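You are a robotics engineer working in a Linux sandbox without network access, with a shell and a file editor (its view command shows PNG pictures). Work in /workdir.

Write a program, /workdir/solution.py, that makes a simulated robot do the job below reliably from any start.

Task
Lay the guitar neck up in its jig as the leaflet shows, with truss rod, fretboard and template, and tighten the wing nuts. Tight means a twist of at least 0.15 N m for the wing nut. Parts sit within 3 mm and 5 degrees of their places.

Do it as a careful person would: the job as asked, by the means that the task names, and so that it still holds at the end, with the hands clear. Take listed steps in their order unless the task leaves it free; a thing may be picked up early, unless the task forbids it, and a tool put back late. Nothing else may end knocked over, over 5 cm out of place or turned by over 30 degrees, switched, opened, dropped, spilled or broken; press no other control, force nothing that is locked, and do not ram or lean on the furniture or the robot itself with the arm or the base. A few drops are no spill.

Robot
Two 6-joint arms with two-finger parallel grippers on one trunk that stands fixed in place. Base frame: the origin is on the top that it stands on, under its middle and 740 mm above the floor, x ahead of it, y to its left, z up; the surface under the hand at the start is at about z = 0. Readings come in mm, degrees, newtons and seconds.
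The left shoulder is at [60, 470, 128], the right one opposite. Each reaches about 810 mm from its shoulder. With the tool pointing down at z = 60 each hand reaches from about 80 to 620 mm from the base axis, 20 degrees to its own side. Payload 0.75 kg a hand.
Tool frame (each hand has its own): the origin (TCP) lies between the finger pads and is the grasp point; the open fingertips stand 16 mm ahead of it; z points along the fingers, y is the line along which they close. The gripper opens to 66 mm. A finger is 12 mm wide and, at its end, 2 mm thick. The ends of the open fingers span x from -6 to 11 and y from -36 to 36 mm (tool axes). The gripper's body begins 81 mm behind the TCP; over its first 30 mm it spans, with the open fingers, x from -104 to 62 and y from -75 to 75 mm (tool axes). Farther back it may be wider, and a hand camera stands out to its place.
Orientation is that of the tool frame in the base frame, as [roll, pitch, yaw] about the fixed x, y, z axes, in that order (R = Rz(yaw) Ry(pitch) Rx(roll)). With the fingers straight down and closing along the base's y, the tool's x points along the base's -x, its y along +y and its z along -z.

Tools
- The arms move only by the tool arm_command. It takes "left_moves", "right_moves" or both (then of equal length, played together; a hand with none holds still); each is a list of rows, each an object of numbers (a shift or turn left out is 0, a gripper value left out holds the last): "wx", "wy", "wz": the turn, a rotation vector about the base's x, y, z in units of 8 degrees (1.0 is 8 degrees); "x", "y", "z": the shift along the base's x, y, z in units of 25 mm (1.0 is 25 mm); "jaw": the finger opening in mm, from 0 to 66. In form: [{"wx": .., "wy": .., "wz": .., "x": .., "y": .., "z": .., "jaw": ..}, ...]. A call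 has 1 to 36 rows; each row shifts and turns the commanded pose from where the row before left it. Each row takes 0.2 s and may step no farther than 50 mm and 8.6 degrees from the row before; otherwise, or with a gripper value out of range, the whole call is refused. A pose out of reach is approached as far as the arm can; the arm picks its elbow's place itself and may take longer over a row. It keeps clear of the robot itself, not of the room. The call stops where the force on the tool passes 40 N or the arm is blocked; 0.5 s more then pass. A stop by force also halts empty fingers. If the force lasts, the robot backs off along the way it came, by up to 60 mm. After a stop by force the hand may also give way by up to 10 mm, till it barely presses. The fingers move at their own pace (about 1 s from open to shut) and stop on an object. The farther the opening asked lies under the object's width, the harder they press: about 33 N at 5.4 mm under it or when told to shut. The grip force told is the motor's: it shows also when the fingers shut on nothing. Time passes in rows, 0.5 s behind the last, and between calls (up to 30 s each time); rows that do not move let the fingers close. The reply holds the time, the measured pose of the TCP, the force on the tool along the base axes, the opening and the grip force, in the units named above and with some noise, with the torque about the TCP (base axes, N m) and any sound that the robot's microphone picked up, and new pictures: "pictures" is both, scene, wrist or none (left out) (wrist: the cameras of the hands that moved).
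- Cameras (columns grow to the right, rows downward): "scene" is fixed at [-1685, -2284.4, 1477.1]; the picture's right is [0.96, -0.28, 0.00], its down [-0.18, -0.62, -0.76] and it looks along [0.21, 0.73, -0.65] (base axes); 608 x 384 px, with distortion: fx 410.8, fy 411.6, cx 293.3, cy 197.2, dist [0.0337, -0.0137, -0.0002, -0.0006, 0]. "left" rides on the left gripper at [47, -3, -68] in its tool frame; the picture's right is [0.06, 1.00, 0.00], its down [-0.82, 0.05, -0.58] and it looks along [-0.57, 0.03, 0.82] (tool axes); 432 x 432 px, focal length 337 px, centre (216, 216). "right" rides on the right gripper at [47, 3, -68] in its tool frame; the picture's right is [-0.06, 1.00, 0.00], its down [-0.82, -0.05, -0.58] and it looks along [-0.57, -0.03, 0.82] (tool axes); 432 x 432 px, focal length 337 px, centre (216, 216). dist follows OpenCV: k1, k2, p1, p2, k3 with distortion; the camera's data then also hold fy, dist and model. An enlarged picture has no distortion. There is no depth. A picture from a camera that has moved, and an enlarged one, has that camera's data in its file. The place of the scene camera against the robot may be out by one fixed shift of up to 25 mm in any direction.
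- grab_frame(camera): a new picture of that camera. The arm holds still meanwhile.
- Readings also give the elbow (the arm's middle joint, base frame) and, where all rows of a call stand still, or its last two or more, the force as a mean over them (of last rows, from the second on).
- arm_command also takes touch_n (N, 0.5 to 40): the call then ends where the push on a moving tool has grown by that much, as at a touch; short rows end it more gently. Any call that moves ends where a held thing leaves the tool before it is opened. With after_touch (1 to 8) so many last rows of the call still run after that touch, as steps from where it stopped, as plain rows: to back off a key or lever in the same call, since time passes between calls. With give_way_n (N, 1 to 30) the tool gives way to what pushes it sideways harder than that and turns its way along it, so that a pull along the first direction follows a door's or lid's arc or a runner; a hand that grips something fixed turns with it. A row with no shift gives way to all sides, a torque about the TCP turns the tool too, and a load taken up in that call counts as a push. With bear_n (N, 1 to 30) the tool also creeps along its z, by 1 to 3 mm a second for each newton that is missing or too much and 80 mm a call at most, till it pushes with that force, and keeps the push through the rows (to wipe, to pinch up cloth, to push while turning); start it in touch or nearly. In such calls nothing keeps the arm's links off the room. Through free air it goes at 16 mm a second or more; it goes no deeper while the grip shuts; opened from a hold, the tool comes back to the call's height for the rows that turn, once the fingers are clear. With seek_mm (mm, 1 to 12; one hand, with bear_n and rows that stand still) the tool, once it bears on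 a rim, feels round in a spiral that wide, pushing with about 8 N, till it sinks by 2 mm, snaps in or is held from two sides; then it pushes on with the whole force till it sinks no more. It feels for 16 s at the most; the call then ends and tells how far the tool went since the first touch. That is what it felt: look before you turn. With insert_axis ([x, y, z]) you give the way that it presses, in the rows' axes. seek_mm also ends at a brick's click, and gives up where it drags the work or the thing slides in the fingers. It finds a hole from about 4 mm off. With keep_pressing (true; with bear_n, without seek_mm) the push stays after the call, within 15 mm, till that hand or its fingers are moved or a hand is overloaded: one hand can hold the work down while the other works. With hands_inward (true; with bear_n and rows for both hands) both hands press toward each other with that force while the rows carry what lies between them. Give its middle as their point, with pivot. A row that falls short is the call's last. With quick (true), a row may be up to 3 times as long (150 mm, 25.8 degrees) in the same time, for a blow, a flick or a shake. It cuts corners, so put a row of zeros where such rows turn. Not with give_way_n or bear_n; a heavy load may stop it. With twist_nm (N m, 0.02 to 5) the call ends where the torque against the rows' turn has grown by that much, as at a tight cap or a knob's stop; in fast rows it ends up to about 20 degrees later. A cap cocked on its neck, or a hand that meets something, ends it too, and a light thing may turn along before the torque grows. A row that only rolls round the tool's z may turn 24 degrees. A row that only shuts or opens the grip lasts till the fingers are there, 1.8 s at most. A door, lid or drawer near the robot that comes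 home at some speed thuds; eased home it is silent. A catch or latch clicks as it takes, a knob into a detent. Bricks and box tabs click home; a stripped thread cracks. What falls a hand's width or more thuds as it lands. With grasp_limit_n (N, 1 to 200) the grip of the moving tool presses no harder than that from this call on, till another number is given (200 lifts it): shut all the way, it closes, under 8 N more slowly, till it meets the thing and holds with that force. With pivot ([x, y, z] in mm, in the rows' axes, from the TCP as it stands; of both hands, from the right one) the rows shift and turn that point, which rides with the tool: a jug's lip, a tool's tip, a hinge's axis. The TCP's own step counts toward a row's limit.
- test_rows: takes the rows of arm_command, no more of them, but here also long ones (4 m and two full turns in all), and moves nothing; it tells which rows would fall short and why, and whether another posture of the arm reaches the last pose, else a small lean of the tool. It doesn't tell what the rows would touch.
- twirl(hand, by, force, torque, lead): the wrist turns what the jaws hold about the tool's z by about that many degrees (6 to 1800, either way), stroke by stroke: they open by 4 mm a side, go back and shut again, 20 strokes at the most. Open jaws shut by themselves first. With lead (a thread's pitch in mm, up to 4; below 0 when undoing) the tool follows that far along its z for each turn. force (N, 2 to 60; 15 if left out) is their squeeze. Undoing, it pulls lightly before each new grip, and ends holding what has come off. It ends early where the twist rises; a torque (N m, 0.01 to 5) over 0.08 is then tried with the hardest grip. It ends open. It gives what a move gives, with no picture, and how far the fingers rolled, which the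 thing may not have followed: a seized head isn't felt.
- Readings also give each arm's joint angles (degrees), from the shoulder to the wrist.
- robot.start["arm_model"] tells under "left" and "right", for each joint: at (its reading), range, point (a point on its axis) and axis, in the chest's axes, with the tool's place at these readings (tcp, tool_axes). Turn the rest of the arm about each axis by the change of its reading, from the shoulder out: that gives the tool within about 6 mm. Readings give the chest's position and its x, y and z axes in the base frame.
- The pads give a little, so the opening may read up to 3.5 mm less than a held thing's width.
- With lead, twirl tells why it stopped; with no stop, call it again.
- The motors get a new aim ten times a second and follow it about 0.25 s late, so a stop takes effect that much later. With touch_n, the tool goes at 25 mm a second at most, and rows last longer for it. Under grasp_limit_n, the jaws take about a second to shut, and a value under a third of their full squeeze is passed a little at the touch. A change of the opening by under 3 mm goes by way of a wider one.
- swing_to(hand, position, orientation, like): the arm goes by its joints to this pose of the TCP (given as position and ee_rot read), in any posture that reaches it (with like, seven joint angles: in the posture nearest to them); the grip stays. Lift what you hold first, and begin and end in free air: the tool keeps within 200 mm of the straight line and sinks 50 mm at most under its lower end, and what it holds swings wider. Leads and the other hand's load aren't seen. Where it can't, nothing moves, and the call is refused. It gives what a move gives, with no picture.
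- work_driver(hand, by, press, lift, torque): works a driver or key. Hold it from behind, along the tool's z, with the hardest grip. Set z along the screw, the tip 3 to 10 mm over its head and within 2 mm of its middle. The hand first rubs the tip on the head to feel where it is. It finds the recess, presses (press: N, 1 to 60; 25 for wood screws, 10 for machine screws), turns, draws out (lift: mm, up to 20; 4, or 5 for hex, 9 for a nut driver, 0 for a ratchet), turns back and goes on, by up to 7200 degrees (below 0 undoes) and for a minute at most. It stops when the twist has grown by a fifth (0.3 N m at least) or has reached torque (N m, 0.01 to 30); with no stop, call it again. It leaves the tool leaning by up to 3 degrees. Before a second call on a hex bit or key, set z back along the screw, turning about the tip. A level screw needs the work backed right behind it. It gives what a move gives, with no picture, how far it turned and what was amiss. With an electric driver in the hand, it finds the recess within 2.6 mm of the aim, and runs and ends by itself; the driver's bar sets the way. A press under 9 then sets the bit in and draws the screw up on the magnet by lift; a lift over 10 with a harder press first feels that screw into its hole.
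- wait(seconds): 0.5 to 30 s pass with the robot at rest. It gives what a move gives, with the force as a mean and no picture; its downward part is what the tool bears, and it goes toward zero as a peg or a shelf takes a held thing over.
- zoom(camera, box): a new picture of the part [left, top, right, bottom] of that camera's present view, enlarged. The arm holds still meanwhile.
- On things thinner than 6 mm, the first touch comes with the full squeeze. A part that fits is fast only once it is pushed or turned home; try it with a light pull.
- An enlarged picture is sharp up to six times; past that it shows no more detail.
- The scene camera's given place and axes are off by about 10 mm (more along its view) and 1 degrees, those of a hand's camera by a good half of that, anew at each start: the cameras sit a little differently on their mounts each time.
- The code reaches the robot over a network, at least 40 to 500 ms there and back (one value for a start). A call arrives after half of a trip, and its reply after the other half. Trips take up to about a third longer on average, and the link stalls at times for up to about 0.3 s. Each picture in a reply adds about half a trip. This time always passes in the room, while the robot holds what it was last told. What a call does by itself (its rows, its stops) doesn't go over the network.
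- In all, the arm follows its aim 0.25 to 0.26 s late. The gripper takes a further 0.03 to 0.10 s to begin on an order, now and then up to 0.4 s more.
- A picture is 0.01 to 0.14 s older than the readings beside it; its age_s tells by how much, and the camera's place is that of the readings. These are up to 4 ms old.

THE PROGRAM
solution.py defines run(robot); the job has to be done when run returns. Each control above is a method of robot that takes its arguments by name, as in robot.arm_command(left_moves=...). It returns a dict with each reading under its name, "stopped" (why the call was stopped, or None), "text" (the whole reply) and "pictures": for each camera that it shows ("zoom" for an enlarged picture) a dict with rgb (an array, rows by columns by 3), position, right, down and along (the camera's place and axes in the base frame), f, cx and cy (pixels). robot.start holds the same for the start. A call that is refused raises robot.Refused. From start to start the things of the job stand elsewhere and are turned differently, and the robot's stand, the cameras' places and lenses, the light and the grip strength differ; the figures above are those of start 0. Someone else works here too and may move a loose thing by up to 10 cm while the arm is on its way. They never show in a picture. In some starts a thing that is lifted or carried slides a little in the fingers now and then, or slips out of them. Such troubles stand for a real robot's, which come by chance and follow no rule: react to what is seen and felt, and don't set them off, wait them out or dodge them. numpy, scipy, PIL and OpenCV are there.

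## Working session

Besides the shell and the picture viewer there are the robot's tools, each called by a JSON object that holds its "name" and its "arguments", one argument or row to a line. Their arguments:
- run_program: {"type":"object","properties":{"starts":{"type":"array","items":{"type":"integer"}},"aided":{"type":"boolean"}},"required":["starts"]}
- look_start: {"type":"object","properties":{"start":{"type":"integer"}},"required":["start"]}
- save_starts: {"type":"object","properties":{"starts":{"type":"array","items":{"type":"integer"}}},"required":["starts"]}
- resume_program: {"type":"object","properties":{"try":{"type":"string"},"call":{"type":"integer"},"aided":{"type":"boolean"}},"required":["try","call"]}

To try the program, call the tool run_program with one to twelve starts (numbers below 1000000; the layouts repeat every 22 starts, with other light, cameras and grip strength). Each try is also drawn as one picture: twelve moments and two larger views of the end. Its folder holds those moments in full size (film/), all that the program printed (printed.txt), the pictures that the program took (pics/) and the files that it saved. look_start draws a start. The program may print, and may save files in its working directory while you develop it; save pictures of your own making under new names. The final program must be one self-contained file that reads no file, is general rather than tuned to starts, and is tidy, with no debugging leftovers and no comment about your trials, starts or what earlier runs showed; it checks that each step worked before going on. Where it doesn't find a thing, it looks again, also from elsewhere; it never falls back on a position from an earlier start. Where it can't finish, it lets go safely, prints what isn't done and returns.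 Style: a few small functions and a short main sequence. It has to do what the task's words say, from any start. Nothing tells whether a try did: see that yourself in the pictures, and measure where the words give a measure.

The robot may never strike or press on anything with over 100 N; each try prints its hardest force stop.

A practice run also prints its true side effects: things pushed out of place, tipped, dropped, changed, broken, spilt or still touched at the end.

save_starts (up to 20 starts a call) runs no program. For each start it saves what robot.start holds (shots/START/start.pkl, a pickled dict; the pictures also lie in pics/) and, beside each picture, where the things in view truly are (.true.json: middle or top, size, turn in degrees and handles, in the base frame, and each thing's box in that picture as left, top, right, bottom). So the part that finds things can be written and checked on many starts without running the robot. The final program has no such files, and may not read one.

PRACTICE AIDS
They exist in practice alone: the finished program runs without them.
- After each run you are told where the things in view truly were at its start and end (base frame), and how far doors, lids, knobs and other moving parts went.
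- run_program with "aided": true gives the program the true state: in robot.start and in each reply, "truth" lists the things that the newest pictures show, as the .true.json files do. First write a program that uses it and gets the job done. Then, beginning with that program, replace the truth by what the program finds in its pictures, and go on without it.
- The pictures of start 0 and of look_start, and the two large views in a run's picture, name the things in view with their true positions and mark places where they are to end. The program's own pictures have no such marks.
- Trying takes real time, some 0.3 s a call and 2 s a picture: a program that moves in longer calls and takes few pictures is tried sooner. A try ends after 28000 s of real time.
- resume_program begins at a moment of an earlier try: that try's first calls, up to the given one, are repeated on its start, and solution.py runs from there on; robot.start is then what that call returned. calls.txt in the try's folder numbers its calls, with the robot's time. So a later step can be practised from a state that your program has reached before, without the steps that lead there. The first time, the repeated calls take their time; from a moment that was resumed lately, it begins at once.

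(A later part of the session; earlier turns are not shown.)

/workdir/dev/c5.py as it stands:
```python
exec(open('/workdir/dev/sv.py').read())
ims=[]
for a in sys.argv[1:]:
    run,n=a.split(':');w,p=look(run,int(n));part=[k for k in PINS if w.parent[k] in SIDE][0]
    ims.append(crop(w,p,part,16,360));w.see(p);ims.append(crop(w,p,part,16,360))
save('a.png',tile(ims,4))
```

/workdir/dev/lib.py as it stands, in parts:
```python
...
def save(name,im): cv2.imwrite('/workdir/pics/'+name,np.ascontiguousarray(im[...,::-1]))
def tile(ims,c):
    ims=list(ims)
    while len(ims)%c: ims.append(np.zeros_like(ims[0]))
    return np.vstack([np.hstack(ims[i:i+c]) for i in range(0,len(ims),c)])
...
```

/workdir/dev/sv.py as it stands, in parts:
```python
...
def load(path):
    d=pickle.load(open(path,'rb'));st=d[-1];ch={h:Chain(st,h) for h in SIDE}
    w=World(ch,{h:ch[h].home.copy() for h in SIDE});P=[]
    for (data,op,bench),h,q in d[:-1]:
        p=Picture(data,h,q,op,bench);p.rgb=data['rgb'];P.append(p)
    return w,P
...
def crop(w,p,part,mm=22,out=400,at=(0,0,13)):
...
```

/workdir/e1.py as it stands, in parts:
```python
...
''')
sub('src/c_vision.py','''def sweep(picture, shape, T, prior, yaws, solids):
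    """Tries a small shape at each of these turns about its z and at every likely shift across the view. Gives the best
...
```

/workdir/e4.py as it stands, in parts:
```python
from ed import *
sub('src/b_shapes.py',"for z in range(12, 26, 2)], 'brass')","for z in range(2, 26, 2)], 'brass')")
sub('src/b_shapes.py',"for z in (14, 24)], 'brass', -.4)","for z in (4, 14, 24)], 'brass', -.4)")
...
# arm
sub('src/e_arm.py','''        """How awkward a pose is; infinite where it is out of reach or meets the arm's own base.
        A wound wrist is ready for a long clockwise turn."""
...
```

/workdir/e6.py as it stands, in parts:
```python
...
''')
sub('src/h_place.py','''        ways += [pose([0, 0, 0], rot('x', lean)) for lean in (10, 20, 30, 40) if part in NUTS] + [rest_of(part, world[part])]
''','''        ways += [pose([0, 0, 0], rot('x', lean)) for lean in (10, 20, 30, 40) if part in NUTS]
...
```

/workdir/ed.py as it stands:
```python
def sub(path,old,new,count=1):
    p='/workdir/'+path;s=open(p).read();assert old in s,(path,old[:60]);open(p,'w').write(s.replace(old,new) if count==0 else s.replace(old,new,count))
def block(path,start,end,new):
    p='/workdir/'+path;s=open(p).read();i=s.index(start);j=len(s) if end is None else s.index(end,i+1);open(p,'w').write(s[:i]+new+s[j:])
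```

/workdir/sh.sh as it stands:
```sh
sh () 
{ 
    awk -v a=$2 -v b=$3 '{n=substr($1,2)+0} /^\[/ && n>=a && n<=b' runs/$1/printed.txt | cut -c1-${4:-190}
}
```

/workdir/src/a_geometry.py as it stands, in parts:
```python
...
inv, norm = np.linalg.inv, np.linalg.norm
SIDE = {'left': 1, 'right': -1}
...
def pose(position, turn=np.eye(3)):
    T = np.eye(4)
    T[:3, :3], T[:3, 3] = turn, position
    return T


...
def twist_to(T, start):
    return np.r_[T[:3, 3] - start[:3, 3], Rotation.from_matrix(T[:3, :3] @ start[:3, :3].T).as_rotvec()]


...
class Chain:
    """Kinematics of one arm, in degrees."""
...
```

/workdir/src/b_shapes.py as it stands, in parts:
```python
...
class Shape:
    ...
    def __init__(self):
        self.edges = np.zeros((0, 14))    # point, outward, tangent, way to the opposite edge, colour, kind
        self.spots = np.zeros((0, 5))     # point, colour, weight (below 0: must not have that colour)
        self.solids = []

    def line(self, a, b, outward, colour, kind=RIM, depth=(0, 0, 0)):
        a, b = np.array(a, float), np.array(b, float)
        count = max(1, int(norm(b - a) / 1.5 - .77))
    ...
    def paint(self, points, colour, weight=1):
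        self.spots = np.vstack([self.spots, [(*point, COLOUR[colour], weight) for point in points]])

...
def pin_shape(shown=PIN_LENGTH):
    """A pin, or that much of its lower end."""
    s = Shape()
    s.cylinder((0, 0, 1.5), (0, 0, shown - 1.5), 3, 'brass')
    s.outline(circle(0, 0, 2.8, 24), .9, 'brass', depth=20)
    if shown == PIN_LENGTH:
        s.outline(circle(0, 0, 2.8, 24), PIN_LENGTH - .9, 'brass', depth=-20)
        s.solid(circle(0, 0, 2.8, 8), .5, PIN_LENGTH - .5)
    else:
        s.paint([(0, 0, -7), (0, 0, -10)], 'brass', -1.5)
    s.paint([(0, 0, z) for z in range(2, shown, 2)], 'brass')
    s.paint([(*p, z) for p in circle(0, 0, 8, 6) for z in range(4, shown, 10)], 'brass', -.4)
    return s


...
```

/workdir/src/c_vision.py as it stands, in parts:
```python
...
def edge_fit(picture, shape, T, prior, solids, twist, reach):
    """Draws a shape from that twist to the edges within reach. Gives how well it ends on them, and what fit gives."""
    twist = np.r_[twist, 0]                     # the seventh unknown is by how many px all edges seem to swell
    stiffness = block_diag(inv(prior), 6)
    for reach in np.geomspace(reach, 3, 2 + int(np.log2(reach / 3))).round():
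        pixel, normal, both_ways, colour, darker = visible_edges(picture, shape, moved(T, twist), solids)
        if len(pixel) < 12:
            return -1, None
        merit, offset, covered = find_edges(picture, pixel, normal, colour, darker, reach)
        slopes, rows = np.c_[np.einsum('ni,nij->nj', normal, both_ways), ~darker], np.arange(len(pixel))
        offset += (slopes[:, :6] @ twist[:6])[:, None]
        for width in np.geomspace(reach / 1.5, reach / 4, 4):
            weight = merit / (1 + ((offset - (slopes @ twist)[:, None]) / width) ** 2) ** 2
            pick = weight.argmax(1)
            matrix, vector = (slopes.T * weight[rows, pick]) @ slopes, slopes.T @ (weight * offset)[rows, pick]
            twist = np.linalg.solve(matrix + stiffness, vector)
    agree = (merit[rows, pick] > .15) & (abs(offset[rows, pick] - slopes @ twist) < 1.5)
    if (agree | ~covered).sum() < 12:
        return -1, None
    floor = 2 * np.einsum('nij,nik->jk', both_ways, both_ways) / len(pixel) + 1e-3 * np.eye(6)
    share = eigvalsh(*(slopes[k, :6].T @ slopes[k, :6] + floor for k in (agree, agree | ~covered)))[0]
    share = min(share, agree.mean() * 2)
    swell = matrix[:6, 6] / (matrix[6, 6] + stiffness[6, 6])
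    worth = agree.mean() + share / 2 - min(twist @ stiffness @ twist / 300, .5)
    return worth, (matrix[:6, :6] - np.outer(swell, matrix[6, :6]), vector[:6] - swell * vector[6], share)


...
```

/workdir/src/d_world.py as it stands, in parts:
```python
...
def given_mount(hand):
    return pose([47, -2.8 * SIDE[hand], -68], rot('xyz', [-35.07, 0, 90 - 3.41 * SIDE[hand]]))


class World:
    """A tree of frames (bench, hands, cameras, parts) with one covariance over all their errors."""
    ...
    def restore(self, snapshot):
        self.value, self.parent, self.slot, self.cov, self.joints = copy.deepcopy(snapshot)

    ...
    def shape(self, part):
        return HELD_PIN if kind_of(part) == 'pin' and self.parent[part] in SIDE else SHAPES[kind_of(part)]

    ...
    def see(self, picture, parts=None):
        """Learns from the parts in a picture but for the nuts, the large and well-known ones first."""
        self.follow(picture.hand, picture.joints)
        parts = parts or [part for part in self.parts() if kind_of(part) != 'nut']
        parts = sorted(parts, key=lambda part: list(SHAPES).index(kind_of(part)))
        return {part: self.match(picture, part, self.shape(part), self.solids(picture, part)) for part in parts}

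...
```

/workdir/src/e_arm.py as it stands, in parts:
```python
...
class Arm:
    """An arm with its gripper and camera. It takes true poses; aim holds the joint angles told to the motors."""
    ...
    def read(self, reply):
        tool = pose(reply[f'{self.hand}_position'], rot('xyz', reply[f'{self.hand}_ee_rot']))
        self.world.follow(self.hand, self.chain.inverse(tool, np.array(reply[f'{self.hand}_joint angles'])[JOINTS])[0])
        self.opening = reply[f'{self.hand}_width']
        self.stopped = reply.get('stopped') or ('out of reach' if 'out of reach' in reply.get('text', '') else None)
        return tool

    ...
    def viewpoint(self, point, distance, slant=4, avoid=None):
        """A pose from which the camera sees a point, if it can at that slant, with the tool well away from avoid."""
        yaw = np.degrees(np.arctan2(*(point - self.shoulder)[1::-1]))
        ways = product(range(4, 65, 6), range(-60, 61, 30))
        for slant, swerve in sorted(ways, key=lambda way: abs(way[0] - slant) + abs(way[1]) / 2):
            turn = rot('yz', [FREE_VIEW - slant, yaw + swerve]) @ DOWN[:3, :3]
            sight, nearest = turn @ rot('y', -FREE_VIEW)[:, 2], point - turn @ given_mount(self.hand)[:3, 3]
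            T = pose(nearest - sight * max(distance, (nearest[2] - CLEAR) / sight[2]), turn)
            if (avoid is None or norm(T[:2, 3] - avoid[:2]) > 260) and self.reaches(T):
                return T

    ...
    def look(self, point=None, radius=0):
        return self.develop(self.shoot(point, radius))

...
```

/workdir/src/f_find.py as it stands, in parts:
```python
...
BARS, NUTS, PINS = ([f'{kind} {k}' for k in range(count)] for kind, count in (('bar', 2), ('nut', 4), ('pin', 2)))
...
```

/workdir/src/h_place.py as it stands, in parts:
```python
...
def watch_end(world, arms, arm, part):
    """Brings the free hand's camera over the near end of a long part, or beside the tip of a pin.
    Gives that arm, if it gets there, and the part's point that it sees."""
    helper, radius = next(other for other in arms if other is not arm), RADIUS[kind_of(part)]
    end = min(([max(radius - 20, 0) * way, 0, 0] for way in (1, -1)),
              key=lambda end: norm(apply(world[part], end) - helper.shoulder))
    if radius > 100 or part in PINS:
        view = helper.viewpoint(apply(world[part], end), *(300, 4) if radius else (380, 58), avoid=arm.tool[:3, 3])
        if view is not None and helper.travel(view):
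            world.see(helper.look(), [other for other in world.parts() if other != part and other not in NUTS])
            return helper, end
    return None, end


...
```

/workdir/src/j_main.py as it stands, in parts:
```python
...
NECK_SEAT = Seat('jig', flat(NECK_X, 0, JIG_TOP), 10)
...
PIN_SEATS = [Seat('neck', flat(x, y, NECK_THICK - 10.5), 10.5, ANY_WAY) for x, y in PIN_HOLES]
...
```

```bash
cd /workdir && . ./sh.sh; ls runs | tail -12; sh 024_start17 195 300 210
```

```text
022_start12
022_start19
022_start21
023_start12
023_start13
023_start14
023_start15
023_start17
023_start20
023_start4
023_start9
024_start17
[197 364s] look right jig:0.77 neck:1.00 rod:1.00 board:0.82 template:1.00 bar 0:0.82 block:1.00 pin 1:1.00
[197 364s]     TRUE block [335.0, -457.0, 9.0] yaw -113.0 tilt 0 z [0.0, 18.0] est (335.6,-456.5,-0.0 yaw 67.14 tilt 0.00)
[198 366s] jaw 24 tool [ 316.   -444.65  152.7 ] give [ 1.95  3.33  2.16  0.15 -0.43 -0.06] F [3.7, 1.1, 1.6] M [-0.06, 0.09, -0.06] w 24.4
[200 368s] look right jig:1.00 neck:1.00 bar 0:1.00 block:1.00 pin 0:1.00 pin 1:0.80
[200 368s]     TRUE block [335.0, -457.0, 9.0] yaw -113.0 tilt 0 z [0.0, 18.0] est (335.7,-456.6,-0.1 yaw 67.12 tilt 0.01)
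[202 372s] settle right [-0.09 -0.1  -0.39 -0.27  0.08  0.08] lag [-0.4   0.07 -0.18 -0.24  0.18 -0.25]
[203 373s] lower 14.0 tool [ 315.4  -445.61   42.09] give [-0.62  1.39 -0.56  0.16  0.16 -0.04] F [0.8, -0.5, 2.0] M [0.03, 0.08, 0.05] w 24.4
[203 373s] close in True [ 1.32 -1.07 -0.37  0.21  0.27 -0.11]
[204 374s] jaw 0 tool [ 314.9  -445.51   41.08] give [-1.12  1.49 -1.56  0.06  0.42 -0.04] F [2.8, 0.2, 1.1] M [-0.02, 0.04, 0.04] w 4.6
[205 376s] lift 45.0 tool [ 316.06 -445.6    87.88] give [-6.27  0.98 -9.12 -0.1   1.74 -0.05] F [-0.1, -0.9, -2.7] M [0.02, -0.05, -0.03] w 4.6
[205 376s] TAKEN pin 0
[209 382s] look right pin 0:0.56 pin 0 in hand moved [-0.8   0.05 -0.42  0.05  0.21 -0.  ]
[209 382s] look right pin 0:0.57 pin 0 in hand moved [-3.56  0.14  6.3   1.12  1.69 -0.1 ]
[209 382s]     TRUE pin 0 [197.0, -2.0, 49.0] yaw 1.0 tilt 1 z [36.0, 62.0] est (198.7,-1.0,35.7 yaw 0.45 tilt 0.77)
[210 385s] settle right [ 1.65  0.39  5.11  0.55 -0.38 -0.16] lag [-0.31  0.7  -0.24 -0.02  0.24 -0.4 ]
[211 386s] lower 8.9 tool [199.33  -0.55  32.64] give [-0.28 -0.05  2.91  0.1  -0.    0.  ] F [0.1, -1.8, 6.3] M [-0.12, 0.01, 0.06] w 4.6
[212 388s] jaw 24 tool [198.63  -0.35  32.64] give [-0.99  0.15  2.91  0.1   0.1   0.  ] F [-0.8, 1.9, 0.5] M [-0.06, -0.03, -0.05] w 23.6
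[213 390s] lift 45.0 tool [198.84  -1.36  76.56] give [ -4.12  -5.47 -17.19  -1.97   0.64  -0.05] F [0.9, 0.2, -3.3] M [0.04, -0.03, 0.01] w 23.6
[214 392s] SET DOWN pin 0 (197.9,-0.7,0.0 yaw 0.15 tilt 0.00) wanted (200.0,0.0,0.0 yaw 0.00 tilt 0.00)
[215 392s] look right pin 0:1.00
[215 392s]     TRUE pin 0 [196.0, -2.0, 13.0] yaw 1.0 tilt 0 z [0.0, 26.0] est (197.8,-1.3,0.0 yaw 0.15 tilt 0.00)
[215 392s] plan pin 0 (197.8,-1.3,0.0 yaw 0.15 tilt 0.00) ('left', 6, '(-1.0,0.0,33.5 yaw 180.00 tilt 0.00)', '(386.7,265.5,29.3 yaw 119.73 tilt 0.06)')
[218 397s] look left pin 0:1.00
[218 397s]     TRUE pin 0 [196.0, -2.0, 13.0] yaw 1.0 tilt 0 z [0.0, 26.0] est (196.2,-0.4,0.0 yaw 0.20 tilt 0.00)
[219 400s] jaw 24 tool [194.8    0.92 147.69] give [-2.14  2.2  -2.16  0.77  0.27  0.63] F [-2.0, 6.7, -1.8] M [0.02, 0.02, 0.11] w 24.5
[221 401s] look left pin 0:1.00
[221 401s]     TRUE pin 0 [196.0, -2.0, 13.0] yaw 1.0 tilt 0 z [0.0, 26.0] est (196.4,-0.5,0.0 yaw 0.28 tilt 0.01)
[225 409s] settle left [-0.58 -0.37 -1.02  0.26  0.05  0.06] lag [-0.44  0.39  0.12 -0.13 -0.1  -0.55]
[226 411s] lower 35.0 tool [194.44  -0.16  16.79] give [-0.72  0.05  3.8  -0.02 -0.12  0.18] F [1.0, -2.1, 12.4] M [0.35, -0.05, 0.01] w 25.0
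[226 411s] found at left [0.   0.   0.24 0.   0.   0.  ]
[227 412s] lower -2.3 tool [194.31   0.05  16.58] give [-0.82  0.14  1.5  -0.02 -0.12  0.18] F [-0.4, 4.1, 8.1] M [0.08, -0.07, 0.0] w 24.7
[228 412s] look left pin 0:1.00
[228 412s]     TRUE pin 0 [196.0, -2.0, 13.0] yaw 1.0 tilt 0 z [0.0, 26.0] est (196.2,-0.5,-0.0 yaw 0.32 tilt 0.01)
[228 412s] close in True [ 0.96  0.5   0.16  0.21 -0.01 -0.13]
[229 415s] lift 36.0 tool [194.65  -0.59  51.2 ] give [ -4.33   4.7  -17.39   2.22   0.81  -0.1 ] F [2.1, -0.2, -4.7] M [-0.07, 0.04, -0.07] w 24.3
[231 418s] settle left [-0.37 -0.31  0.64 -0.02  0.15 -0.08] lag [-0.37  0.16  0.45 -0.13 -0.07 -0.34]
[232 420s] lower 13.0 tool [194.32  -1.51  33.42] give [-0.97 -1.29 -0.67  0.11 -0.04  0.13] F [0.3, -0.5, 2.1] M [0.1, -0.03, -0.07] w 24.3
[232 420s] close in True [ 0.85 -0.98 -0.06 -0.09 -0.11  0.07]
[233 421s] jaw 0 tool [194.32  -1.11  32.02] give [-0.96 -0.91 -2.07  0.21 -0.03  0.12] F [0.9, 1.7, 3.7] M [-0.07, 0.02, -0.1] w 4.4
[234 423s] lift 45.0 tool [194.59  -2.51  75.03] give [ -4.15   3.04 -18.05   2.21   0.94   0.06] F [-0.7, -0.9, -3.6] M [-0.07, 0.03, -0.06] w 4.4
[234 423s] TAKEN pin 0
[238 428s] look left jig:0.90 neck:1.00 rod:1.00 board:0.84 pin 0:0.29 pin 0 in hand moved [-0.02 -0.   -0.01  0.   -0.   -0.  ]
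[238 428s] look left jig:0.90 neck:1.00 rod:1.00 board:0.84 pin 0:0.50 pin 0 in hand moved [-0.81  0.01  0.61 -0.13  0.58  0.  ]
[238 428s]     TRUE pin 0 [385.0, 264.0, 79.0] yaw 120.0 tilt 0 z [66.0, 92.0] est (388.2,263.8,64.9 yaw 119.58 tilt 0.74)
[240 431s] relook right jig:0.59 neck:0.95 rod:0.81 board:0.76 pin 0 in hand moved [ 0.   -0.    0.    0.    0.01  0.  ]
[241 431s] look right jig:0.12 neck:0.93 rod:0.74 board:1.00 pin 0:1.00 pin 0 in hand moved [ 1.33  0.01 -0.1  -0.11  0.21  0.  ]
[241 431s]     TRUE pin 0 [385.0, 264.0, 78.0] yaw 120.0 tilt 0 z [65.0, 91.0] est (387.6,264.9,65.0 yaw 119.59 tilt 0.98)
[242 431s] look left jig:1.00 neck:1.00 rod:0.44 pin 0:0.42 pin 0 in hand moved [-0.83 -0.08 -0.55  0.36 -1.27 -0.02]
[242 431s] look left jig:1.00 neck:1.00 rod:0.44 pin 0:0.54 pin 0 in hand moved [ 0.03  0.07 -2.69  1.1   2.12 -0.12]
[242 431s]     TRUE pin 0 [385.0, 264.0, 78.0] yaw 120.0 tilt 0 z [65.0, 91.0] est (387.3,264.9,64.2 yaw 119.71 tilt 0.27)
[246 441s] settle left [ 1.15  0.98  0.52 -0.07  0.06 -0.18] lag [-0.3   0.24  0.24 -0.11 -0.08 -0.23]
[247 441s] look left jig:0.93 neck:1.00 board:0.66 pin 0:0.72 pin 0 in hand moved [-0.05  0.03 -0.02 -0.09  0.1  -0.  ]
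[247 441s]     TRUE pin 0 [383.0, 264.0, 60.0] yaw 120.0 tilt 1 z [47.0, 73.0] est (385.3,264.6,46.7 yaw 120.02 tilt 0.22)
[248 441s] look right jig:0.32 neck:0.89 rod:0.94 board:1.00 pin 0:1.00 pin 0 in hand moved [ 0.15  0.   -0.01 -0.05  0.37  0.  ]
[248 441s]     TRUE pin 0 [383.0, 264.0, 60.0] yaw 120.0 tilt 1 z [47.0, 73.0] est (385.3,264.8,46.7 yaw 120.02 tilt 0.49)
[249 441s] look left jig:1.00 neck:1.00 pin 0:0.46 pin 0 in hand moved [-0.13  0.03 -0.05  0.07 -0.11 -0.01]
[249 441s] look left jig:1.00 neck:1.00 pin 0 in hand moved [-0.02  0.   -0.   -0.    0.01  0.  ]
[249 441s]     TRUE pin 0 [382.0, 264.0, 60.0] yaw 120.0 tilt 1 z [47.0, 73.0] est (384.9,264.5,46.4 yaw 120.07 tilt 0.32)
[251 447s] settle left [ 0.27 -0.19  1.16 -0.19  0.14 -0.3 ] lag [-0.44  0.22  0.06 -0.15  0.24 -0.4 ]
[252 448s] lower 6.8 tool [387.23 263.94  68.78] give [-0.06 -0.23  0.18 -0.12 -0.29  0.2 ] F [1.9, -0.3, 3.3] M [0.05, 0.05, -0.08] w 4.4
[253 450s] lower 5.5 tool [387.51 263.94  63.46] give [ 0.26 -0.14  0.37  0.04 -0.17  0.3 ] F [2.0, 0.0, 4.1] M [0.04, 0.07, -0.02] w 4.4
[253 450s] INSERT pin 0 True [0.24 0.07 0.69 0.24 0.1  0.37]
[254 451s] jaw 24 tool [386.47 263.17  62.99] give [-0.74 -0.94 -0.03 -0.13  0.07  0.4 ] F [0.2, 0.3, 2.1] M [0.05, 0.04, -0.07] w 23.9
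[255 453s] lift 45.0 tool [387.92 261.82 108.91] give [ -4.68  -0.28 -12.93   0.89   1.67   0.36] F [0.8, -0.3, -4.0] M [-0.03, -0.07, 0.02] w 23.9
[258 456s] look left jig:0.78 neck:0.97 rod:1.00 board:0.73 pin 0:0.74
[258 456s]     TRUE pin 0 [384.0, 265.0, 43.0] yaw 120.0 tilt 0 z [30.0, 56.0] est (387.0,265.8,29.5 yaw 119.70 tilt 0.82)
[258 456s] found at pin 0 [-0.06  0.07  0.07 -0.64  0.59  0.01]
[258 456s] SEATED pin 0 True [ 0.14  0.28  0.03 -0.01  0.    0.  ]
[258 456s] CHECKPOINT pin 0 cpu 79
[258 456s] plan pin 1 (356.0,-465.0,8.9 yaw 67.12 tilt 0.02) ('right', 6, '(1.0,0.0,33.5 yaw 0.00 tilt 0.00)', '(354.9,-119.1,29.4 yaw 119.69 tilt 0.06)')
[261 461s] look right jig:0.76 neck:1.00 rod:1.00 board:1.00 template:1.00 bar 0:1.00 block:1.00
[261 461s]     TRUE block [333.0, -456.0, 9.0] yaw -113.0 tilt 0 z [0.0, 18.0] est (333.6,-455.5,-0.1 yaw 67.18 tilt 0.01)
[262 464s] jaw 24 tool [ 354.38 -461.    147.27] give [-1.75  2.42 -3.65 -0.    0.41  0.15] F [2.9, 0.2, -0.3] M [-0.05, -0.06, -0.03] w 24.4
[264 465s] look right jig:1.00 neck:1.00 block:1.00 pin 1:1.00
[264 465s]     TRUE block [333.0, -456.0, 9.0] yaw -113.0 tilt 0 z [0.0, 18.0] est (333.7,-455.4,-0.2 yaw 67.09 tilt 0.02)
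[267 470s] settle right [-0.76 -0.12 -0.92 -0.06 -0.07 -0.19] lag [-0.39  0.39 -0.22 -0.13  0.18 -0.39]
[268 472s] lower 14.5 tool [ 353.97 -461.99   42.32] give [-0.99  1.04  0.21  0.07  0.13  0.09] F [0.4, -0.4, 3.2] M [-0.05, 0.04, 0.01] w 24.4
[268 472s] close in True [ 0.75 -1.    0.05  0.17  0.01  0.16]
[269 474s] jaw 0 tool [ 354.38 -461.9    41.82] give [-0.58  1.14 -0.28  0.12 -0.    0.09] F [1.6, -0.5, 4.1] M [-0.03, 0.05, 0.01] w 4.5
[270 476s] lift 45.0 tool [ 353.84 -461.95   88.25] give [ -7.75   1.74 -10.3    0.08   1.6   -0.05] F [-0.1, -0.3, -4.1] M [-0.03, -0.07, 0.03] w 4.5
[270 476s] TAKEN pin 1
[274 480s] look right jig:0.73 neck:1.00 rod:0.27 bar 1:1.00 pin 1:0.61 pin 1 in hand moved [-0.29 -0.05 -0.24 -0.    0.04 -0.  ]
[274 480s]     TRUE pin 1 [352.0, -120.0, 77.0] yaw 120.0 tilt 0 z [64.0, 90.0] est (353.7,-119.5,62.9 yaw 119.76 tilt 0.32)
[275 482s] settle right [ 0.9   0.66  2.28  0.18 -0.22 -0.11] lag [-0.38  0.53  0.03 -0.08  0.09 -0.5 ]
[276 482s] look right jig:0.67 neck:1.00 rod:0.51 bar 1:1.00 pin 1:0.58 pin 1 in hand moved [ 0.1  -0.02 -0.08 -0.05 -0.01  0.  ]
[276 482s] look right jig:0.67 neck:1.00 rod:0.51 bar 1:1.00 pin 1:1.00 pin 1 in hand moved [ 0.41 -0.15 -0.75 -0.63 -0.04  0.01]
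[276 482s]     TRUE pin 1 [352.0, -121.0, 58.0] yaw 120.0 tilt 0 z [45.0, 71.0] est (353.8,-120.4,45.0 yaw 119.82 tilt 0.94)
[277 482s] look right jig:0.11 neck:0.75 rod:1.00 pin 1:0.69 pin 1 in hand moved [-1.51  0.01  3.78 -0.99 -0.25  0.03]
[277 482s]     TRUE pin 1 [352.0, -121.0, 57.0] yaw 120.0 tilt 0 z [44.0, 70.0] est (352.9,-119.2,40.8 yaw 119.80 tilt 2.00)
[279 488s] settle right [ 0.42 -0.15 -0.36  0.08  0.03 -0.03] lag [-0.28  0.54  0.06 -0.12 -0.14 -0.24]
[280 489s] lower 8.4 tool [ 351.91 -119.65   72.58] give [-1.27 -0.41  1.45 -0.07  0.08  0.01] F [1.4, 0.8, 5.3] M [-0.1, 0.04, 0.05] w 4.5
[281 490s] lower 4.6 tool [ 352.31 -119.15   72.49] give [-0.87  0.09  6.01  0.11 -0.05  0.01] F [-1.9, -1.3, 12.0] M [-0.25, 0.14, 0.03] w 4.5
[281 490s] INSERT pin 1 False [-0.21 -1.18  6.76  0.07  0.06  0.02]
[282 492s] lift 25.0 tool [ 351.3  -120.68   96.52] give [ -6.4   -3.96 -16.51  -1.61   1.53  -0.12] F [0.1, 1.0, -2.4] M [0.02, -0.09, -0.03] w 4.5
[283 492s] look right jig:0.84 neck:1.00 rod:1.00 bar 1:1.00 pin 1:1.00 pin 1 in hand moved [-0.04  0.17 -0.08 -0.25 -0.21  0.  ]
[283 492s]     TRUE pin 1 [351.0, -123.0, 77.0] yaw 120.0 tilt 2 z [64.0, 90.0] est (352.1,-120.9,59.9 yaw 119.67 tilt 0.43)
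[285 495s] relook left jig:0.46 neck:0.91 rod:0.20 board:0.79 template:0.12 bar 0:0.90 bar 1:1.00 block:0.60 pin 1 in hand moved [-0.01  0.    0.02  0.    0.   -0.  ]
[286 495s] look left jig:0.24 neck:0.66 rod:1.00 template:0.23 pin 1:1.00 pin 1 in hand moved [ 3.31 -0.11 -4.22  0.19  1.62 -0.01]
[286 495s]     TRUE pin 1 [351.0, -123.0, 78.0] yaw 120.0 tilt 2 z [65.0, 91.0] est (353.6,-123.7,64.1 yaw 119.65 tilt 1.54)
[287 495s] look right jig:0.60 neck:1.00 rod:0.91 pin 1:0.31 pin 1 in hand moved [-0.18  0.02  0.04  0.02  0.03 -0.  ]
[287 495s] look right jig:0.60 neck:1.00 rod:0.91 pin 1:0.69 pin 1 in hand moved [-2.97  0.14  3.56 -1.1  -0.57  0.05]
[287 495s]     TRUE pin 1 [351.0, -122.0, 78.0] yaw 120.0 tilt 2 z [65.0, 92.0] est (352.6,-120.7,62.3 yaw 119.64 tilt 1.38)
[288 500s] settle right [ 0.84  0.96 -0.84  0.08 -0.02 -0.24] lag [-0.28  0.31  0.26 -0.15 -0.02 -0.46]
[289 500s] look right jig:0.78 neck:1.00 rod:0.97 bar 1:1.00 pin 1:1.00 pin 1 in hand moved [ 0.13  0.03 -0.13 -0.17  0.12  0.  ]
[289 500s]     TRUE pin 1 [352.0, -122.0, 64.0] yaw 120.0 tilt 3 z [51.0, 77.0] est (353.4,-120.4,47.7 yaw 119.97 tilt 0.28)
[290 500s] look left jig:0.25 neck:0.66 rod:1.00 template:0.14 pin 1:0.89 pin 1 in hand moved [ 0.55  0.17 -3.13  0.03  2.41 -0.11]
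[290 500s]     TRUE pin 1 [352.0, -122.0, 64.0] yaw 120.0 tilt 3 z [50.0, 77.0] est (353.4,-121.1,50.8 yaw 119.97 tilt 2.62)
[291 500s] look right jig:0.10 neck:0.77 rod:0.88 pin 1:0.60 pin 1 in hand moved [ 0.73 -0.08  0.43 -0.27  0.66  0.22]
[291 500s]     TRUE pin 1 [351.0, -123.0, 63.0] yaw 120.0 tilt 3 z [50.0, 76.0] est (353.6,-121.8,50.0 yaw 119.76 tilt 3.33)
[296 511s] settle right [ 1.64 -1.43  0.35  0.23  0.07  0.07] lag [-0.19  0.28  0.25 -0.32 -0.06 -0.2 ]
[297 513s] lower 7.6 tool [ 351.75 -118.05   72.52] give [-0.79  1.32  4.68  0.16 -0.12 -0.05] F [0.6, -0.3, 11.3] M [-0.26, 0.08, -0.01] w 4.5
[298 521s] NOTE arm_command stopped in row 2 (right hand): it sank and bears again, or is held from two sides; the commanded pose is now the measured one the right tool went since the first touch: [1.5, -2.2, -
[298 521s] SOUGHT tool [ 353.27 -120.22   61.75] give [0. 0. 0. 0. 0. 0.] F [1.4, 0.7, 2.5] M [-0.18, 0.01, -0.03] w 4.5
[298 521s] INSERT pin 1 True [-0.87  0.39 -0.36  0.86  1.76 -0.42]
[299 523s] jaw 24 tool [ 353.26 -120.81   61.74] give [-0.   -0.6  -0.01 -0.22 -0.    0.01] F [-1.1, -0.9, -0.2] M [0.04, 0.0, 0.01] w 23.7
[300 525s] lift 45.0 tool [ 355.53 -119.41  111.89] give [ -3.27  -0.72 -10.52  -1.12   0.83   0.64] F [-0.9, 0.7, -3.2] M [0.08, 0.0, 0.06] w 23.7
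```

```bash
cd /workdir && cat dev/lib.py; OMP_NUM_THREADS=1 python3 dev/c5.py 024_start17:209 024_start17:238 024_start17:242 024_start17:274 024_start17:277 024_start17:287
```

```text
import glob,pickle,time,json,sys
for _f in sorted(glob.glob('/workdir/src/[a-y]_*.py')): exec(compile(open(_f).read(),_f,'exec'))
np.set_printoptions(precision=2,suppress=True,linewidth=200)
def save(name,im): cv2.imwrite('/workdir/pics/'+name,np.ascontiguousarray(im[...,::-1]))
def tile(ims,c):
    ims=list(ims)
    while len(ims)%c: ims.append(np.zeros_like(ims[0]))
    return np.vstack([np.hstack(ims[i:i+c]) for i in range(0,len(ims),c)])
def cam_pose(p): return pose(p['position'],Rotation.from_matrix(np.array([p['right'],p['down'],p['along']]).T).as_matrix())
def old(run):
    log=pickle.load(open(f'/workdir/runs/{run}/log.pkl','rb'));ch={h:Chain(log[0][2],h) for h in SIDE};raw=[]
    for i,(n,k,r) in enumerate(log):
        if 'left_position' in r: last=r
        for c,p in (r.get('pictures') or {}).items():
            h=k.get('camera') if c=='zoom' else c
            if h!='scene': raw.append((p,h,last,c=='zoom',i))
    bench={h:bench_colour([p['rgb'] for p,g,_,z,_ in raw if g==h and not z]) for h in SIDE};P=[]
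    for p,h,r,z,i in raw:
        q=ch[h].inverse(cam_pose(p)@inv(given_mount(h)),np.array(r[h+'_joint angles'])[JOINTS])[0]
        pic=Picture(p,h,q,r[h+'_width'],bench[h]);pic.rgb=p['rgb'];pic.zoom=z;pic.i=i;P.append(pic)
    return World(ch,{h:ch[h].home.copy() for h in SIDE}),P
def overlay(w,pic,z=1.,text='',parts=None):
    im=cv2.resize(pic.rgb,None,fx=z,fy=z,interpolation=cv2.INTER_CUBIC)
    for n in (parts or w.parts())+[pic.hand]:
        sh=pic.fingers if n in SIDE else SHAPES[kind_of(n)]
        px,nm,sl,col,dk=visible_edges(pic,sh,w.relative(n,(pic.hand,'camera'))[0],[] if n in SIDE else w.solids(pic,n))
        if not len(px): continue
        m,o,_=find_edges(pic,px,nm,col,dk,3);ok=((m>.15)&(abs(o)<1.5)).any(1)
        for u,g in zip(px,ok): cv2.circle(im,tuple(np.int32(u*z*8-4)),6,(0,255,0) if g else (255,0,255),-1,cv2.LINE_AA,3)
    im=np.ascontiguousarray(im[::-1,::-1]);cv2.putText(im,text,(3,12),0,.42,(255,255,0),1);return im
def truth(s):
    out={}
    for f in glob.glob(f'/workdir/shots/{s}/pics/*.true.json'):
        d=json.load(open(f))
        for t in (d if isinstance(d,list) else d['things']): out[(t['name'],tuple(t['centre']))]=t
    return out
```

View /workdir/pics/a.png

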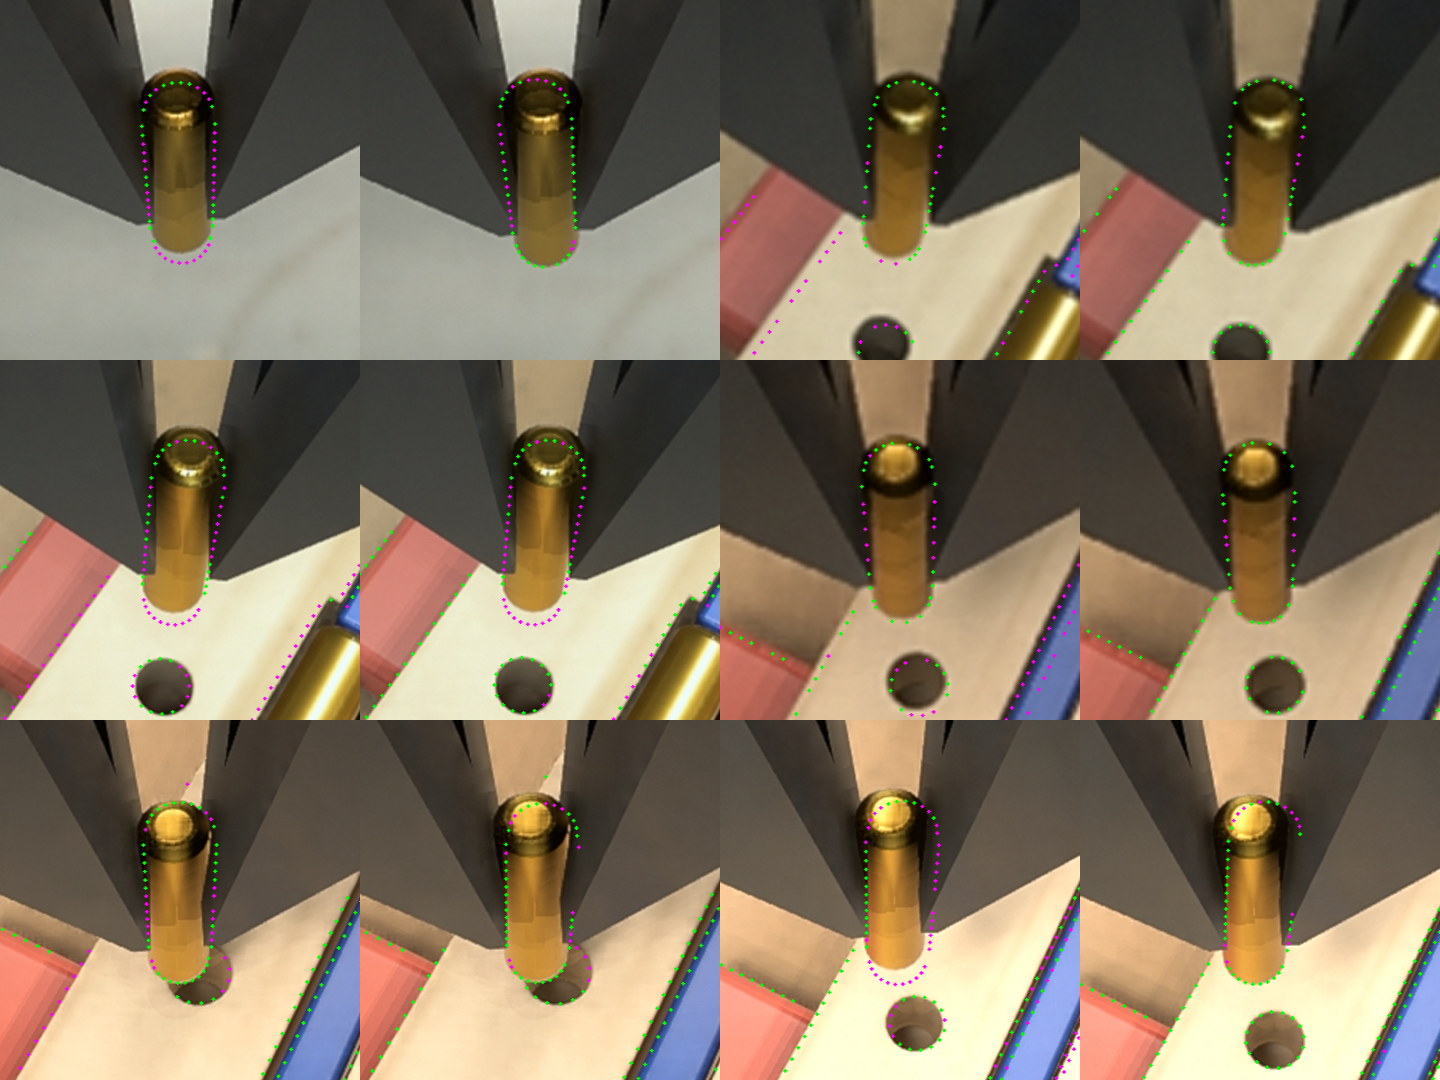

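```bash
cd /workdir && cp -r src src_bak_024 && cat dev/p4.py | head -30; cat > dev/p5.py <<'E'
exec(open('/workdir/dev/sv.py').read())
def cp(run,k):
    f=sorted(glob.glob(f'/workdir/runs/{run}/cp_*.pkl'),key=lambda s:int(s.split('_')[-1][:-4]))[k]
    snap,st,states,log,homes=pickle.load(open(f,'rb'));ch={g:Chain(st,g) for g in SIDE}
    w=World(ch,{g:ch[g].home.copy() for g in SIDE})
    class R: start=st
    arms=[Arm(R,w,h) for h in SIDE];w.restore(snap);w.homes=homes
    return w,arms
if __name__=='__main__':
  for run in sorted(glob.glob('/workdir/runs/02[234]_start*')):
    run=run.split('/')[-1]
    try: w,arms=cp(run,0)
    except Exception as e: continue
    out=[]
    for seat in PIN_SEATS:
        T=w['jig']@NECK_SEAT.pose@seat.pose;P=T[:3,3]+[0,0,35]
        arm=min(arms,key=lambda a:norm(a.shoulder-P));helper=[a for a in arms if a is not arm][0]
        for d in (380,410):
            v=helper.viewpoint(P,d,58,avoid=P)
            if v is None: out.append(f'{d}:None');continue
            c=(v@given_mount(helper.hand))[:3,3]-P
            out.append(f'{d}: slant {np.degrees(np.arccos(c[2]/norm(c))):.0f} gap {norm((v[:3,3]-P)[:2]):.0f} az {np.degrees(np.arctan2(c[1],c[0])):.0f}')
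        out.append('|')
    print(run,*out)
E
OMP_NUM_THREADS=1 python3 dev/p5.py
```

```text
exec(open('/workdir/dev/lib.py').read())
import re
class R: pass
def cp(run,tag):
    n=re.search(r'\[(\d+) \d+s\] CHECKPOINT '+tag,open(f'/workdir/runs/{run}/printed.txt').read())[1]
    snap,st,states,log,homes=pickle.load(open(f'/workdir/runs/{run}/cp_{n}.pkl','rb'));r=R();r.start=st
    ch={h:Chain(st,h) for h in SIDE};w=World(ch,{h:ch[h].home for h in SIDE});arms=[Arm(r,w,h) for h in SIDE];w.restore(snap);w.homes=homes
    for a,s in zip(arms,states): a.__dict__.update(s)
    return w,arms
def show(w,part,p):
    if p is None: return 'None'
    a,b=w[part]@p.leaning,p.target@p.grip
    return f"{p.arm.hand[0]} pick lean{np.degrees(np.arcsin(a[2,1])):.0f} tilt{np.degrees(np.arcsin(a[2,0])):.0f} put lean{np.degrees(np.arcsin(b[2,1])):.0f} res{tilt_of(p.target):.0f}@{p.target[0,3]:.0f}"
if len(sys.argv)==1:
  for d in sorted(glob.glob('/workdir/runs/02[23]_*')):
    run=d.split('/')[-1]
    try: w,arms=cp(run,'neck')
    except Exception as e: continue
    home=w['rod'];w.homes['rod']=[home];out=[];t=time.time()
    for T in (home@FALLEN['rod'][0],flat(0,0,-12)@flat(-250,0,0)@home@FALLEN['rod'][0],w['neck']@flat(-90,12,22)@FALLEN['rod'][0]):
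        w.put('rod',T,spread(1,1));out.append(show(w,'rod',plan(w,arms,'rod',middle_spots(w,'rod'))))
    w.forget('rod')
    for yaw in (0,50,100):
        w.put('bar 0',flat(*w['bar 0'][:2,3],0,yaw)@FALLEN['bar'][0],spread(1,1));out.append(show(w,'bar 0',plan(w,arms,'bar 0',middle_spots(w,'bar 0'))))
    print(run,home[:2,3].round(),w['jig'][:2,3].round(),' | '.join(out),f'{time.time()-t:.0f}s')
022_start1 380: slant 64 gap 261 az -110 410: slant 64 gap 288 az -110 | 380: slant 64 gap 261 az -120 410: slant 58 gap 270 az -120 |
022_start12 380: slant 64 gap 261 az -114 410: slant 58 gap 270 az -114 | 380: slant 64 gap 261 az 116 410: slant 58 gap 270 az 116 |
022_start19 380: slant 64 gap 261 az -111 410: slant 58 gap 270 az -111 | 380: slant 64 gap 261 az 113 410: slant 58 gap 270 az 113 |
022_start21 380: slant 64 gap 261 az -115 410: slant 58 gap 270 az -115 | 380: slant 64 gap 261 az 115 410: slant 58 gap 270 az 115 |
023_start12 380: slant 64 gap 261 az -114 410: slant 58 gap 270 az -114 | 380: slant 64 gap 261 az 116 410: slant 58 gap 270 az 116 |
023_start13 380:None 410:None | 380: slant 64 gap 261 az -118 410: slant 58 gap 270 az -118 |
023_start14 380: slant 64 gap 261 az -111 410: slant 58 gap 270 az -111 | 380: slant 64 gap 261 az 121 410: slant 58 gap 270 az 121 |
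023_start15 380: slant 64 gap 261 az -113 410: slant 58 gap 270 az -113 | 380: slant 64 gap 261 az 119 410: slant 58 gap 270 az 119 |
023_start17 380: slant 64 gap 261 az -114 410: slant 58 gap 270 az -114 | 380: slant 64 gap 261 az 117 410: slant 58 gap 270 az 117 |
023_start20 380: slant 64 gap 261 az -112 410: slant 58 gap 270 az -112 | 380: slant 64 gap 261 az 112 410: slant 58 gap 270 az 112 |
023_start9 380: slant 64 gap 261 az -114 410: slant 58 gap 270 az -114 | 380: slant 64 gap 261 az 117 410: slant 58 gap 270 az 117 |
024_start17 380: slant 64 gap 261 az -114 410: slant 58 gap 270 az -114 | 380: slant 64 gap 261 az 117 410: slant 58 gap 270 az 117 |
```

```bash
cd /workdir && python3 - <<'E'
from ed import *
sub('src/b_shapes.py',"""        self.solids = []

    def line""","""        self.solids = []
        self.swell = 0                    # by how many mm mirroring may shift all edges inward or outward

    def line""")
sub('src/b_shapes.py',"""    else:
        s.paint([(0, 0, -7), (0, 0, -10)], 'brass', -1.5)
""","""    else:
        s.paint([(0, 0, -7), (0, 0, -10)], 'brass', -1.5)
        s.swell = .4
""")
sub('src/c_vision.py',"stiffness = block_diag(inv(prior), 6)","stiffness = block_diag(inv(prior), np.hypot(.4, shape.swell * picture.f / T[2, 3]) ** -2)")
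sub('src/e_arm.py',"""        ways = product(range(4, 65, 6), range(-60, 61, 30))
        for slant, swerve in sorted(ways, key=lambda way: abs(way[0] - slant) + abs(way[1]) / 2):
""","""        ways = product(range(4, 65, 6), range(-60, 61, 30), (0, 50, 100))
        for slant, swerve, back in sorted(ways, key=lambda way: abs(way[0] - slant) + abs(way[1]) / 2 + way[2] / 3):
""")
sub('src/e_arm.py',"sight * max(distance, (nearest","sight * max(distance + back, (nearest")
sub('src/h_place.py',"else (380, 58)","else (410, 58)")
E
cat > dev/c7.py <<'E'
exec(open('/workdir/dev/sv.py').read())
ims=[]
for a in sys.argv[1:]:
    run,n=a.split(':');w,p=look(run,int(n));part=[k for k in PINS if w.parent[k] in SIDE][0];v=w.value[part]
    r=w.see(p);print(a,r[part],twist_to(w.value[part],v)*[1,1,1,57,57,57],'prior',np.sqrt(np.diag(w.cov)[w.slot[part]])[:3]);ims.append(crop(w,p,part,16,360))
save('a.png',tile(ims,4))
E
OMP_NUM_THREADS=1 python3 dev/c7.py 024_start17:{209,238,242,247,249,274,276,277,283,287,289,291};  OMP_NUM_THREADS=1 python3 dev/p5.py | grep 13
```

```text
024_start17:209 0.7095902692242929 [-1.35 -0.03  2.    0.01  1.52  0.  ] prior [2.46 0.19 5.53]
024_start17:238 0.6458426358133752 [-0.63  0.02  0.35 -0.11  0.58  0.  ] prior [2.52 0.31 5.42]
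024_start17:242 0.5335209922079028 [-1.    0.01 -0.51  0.52  1.78 -0.08] prior [2.41 0.27 5.16]
024_start17:247 0.6665711828546451 [-0.02  0.03 -0.01 -0.04  0.07 -0.  ] prior [0.31 0.14 0.48]
024_start17:249 0.408965767656543 [-0.4  -0.25  1.01 -0.23 -0.31  0.02] prior [2.39 0.3  5.18]
024_start17:274 0.4812378417132395 [-0.35 -0.04 -0.22  0.03  0.02 -0.  ] prior [0.75 0.2  1.56]
024_start17:276 0.999999999999999 [ 0.18 -0.22  0.15 -0.61 -0.15  0.02] prior [2.48 0.27 5.56]
024_start17:277 0.629693745144659 [-0.45  0.04  1.55 -0.76  0.03  0.02] prior [2.06 0.17 4.64]
024_start17:283 0.9999999999999921 [-0.02  0.17 -0.11 -0.24 -0.23  0.  ] prior [1.63 0.23 3.64]
024_start17:287 0.6776840442716489 [-1.7   0.13  1.12 -0.48  0.09  0.04] prior [2.38 0.19 5.32]
024_start17:289 0.9999999999999994 [ 0.07  0.02 -0.02 -0.18  0.09  0.  ] prior [1.69 0.18 3.84]
024_start17:291 0.6520854057542458 [ 0.92 -0.01  0.54 -0.04  0.13  0.07] prior [0.36 0.14 0.43]
022_start19 380: slant 64 gap 261 az -111 410: slant 58 gap 270 az -111 | 380: slant 64 gap 261 az 113 410: slant 58 gap 270 az 113 |
023_start13 380: slant 64 gap 306 az -109 410: slant 64 gap 333 az -109 | 380: slant 64 gap 261 az -118 410: slant 58 gap 270 az -118 |
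023_start15 380: slant 64 gap 261 az -113 410: slant 58 gap 270 az -113 | 380: slant 64 gap 261 az 119 410: slant 58 gap 270 az 119 |
```

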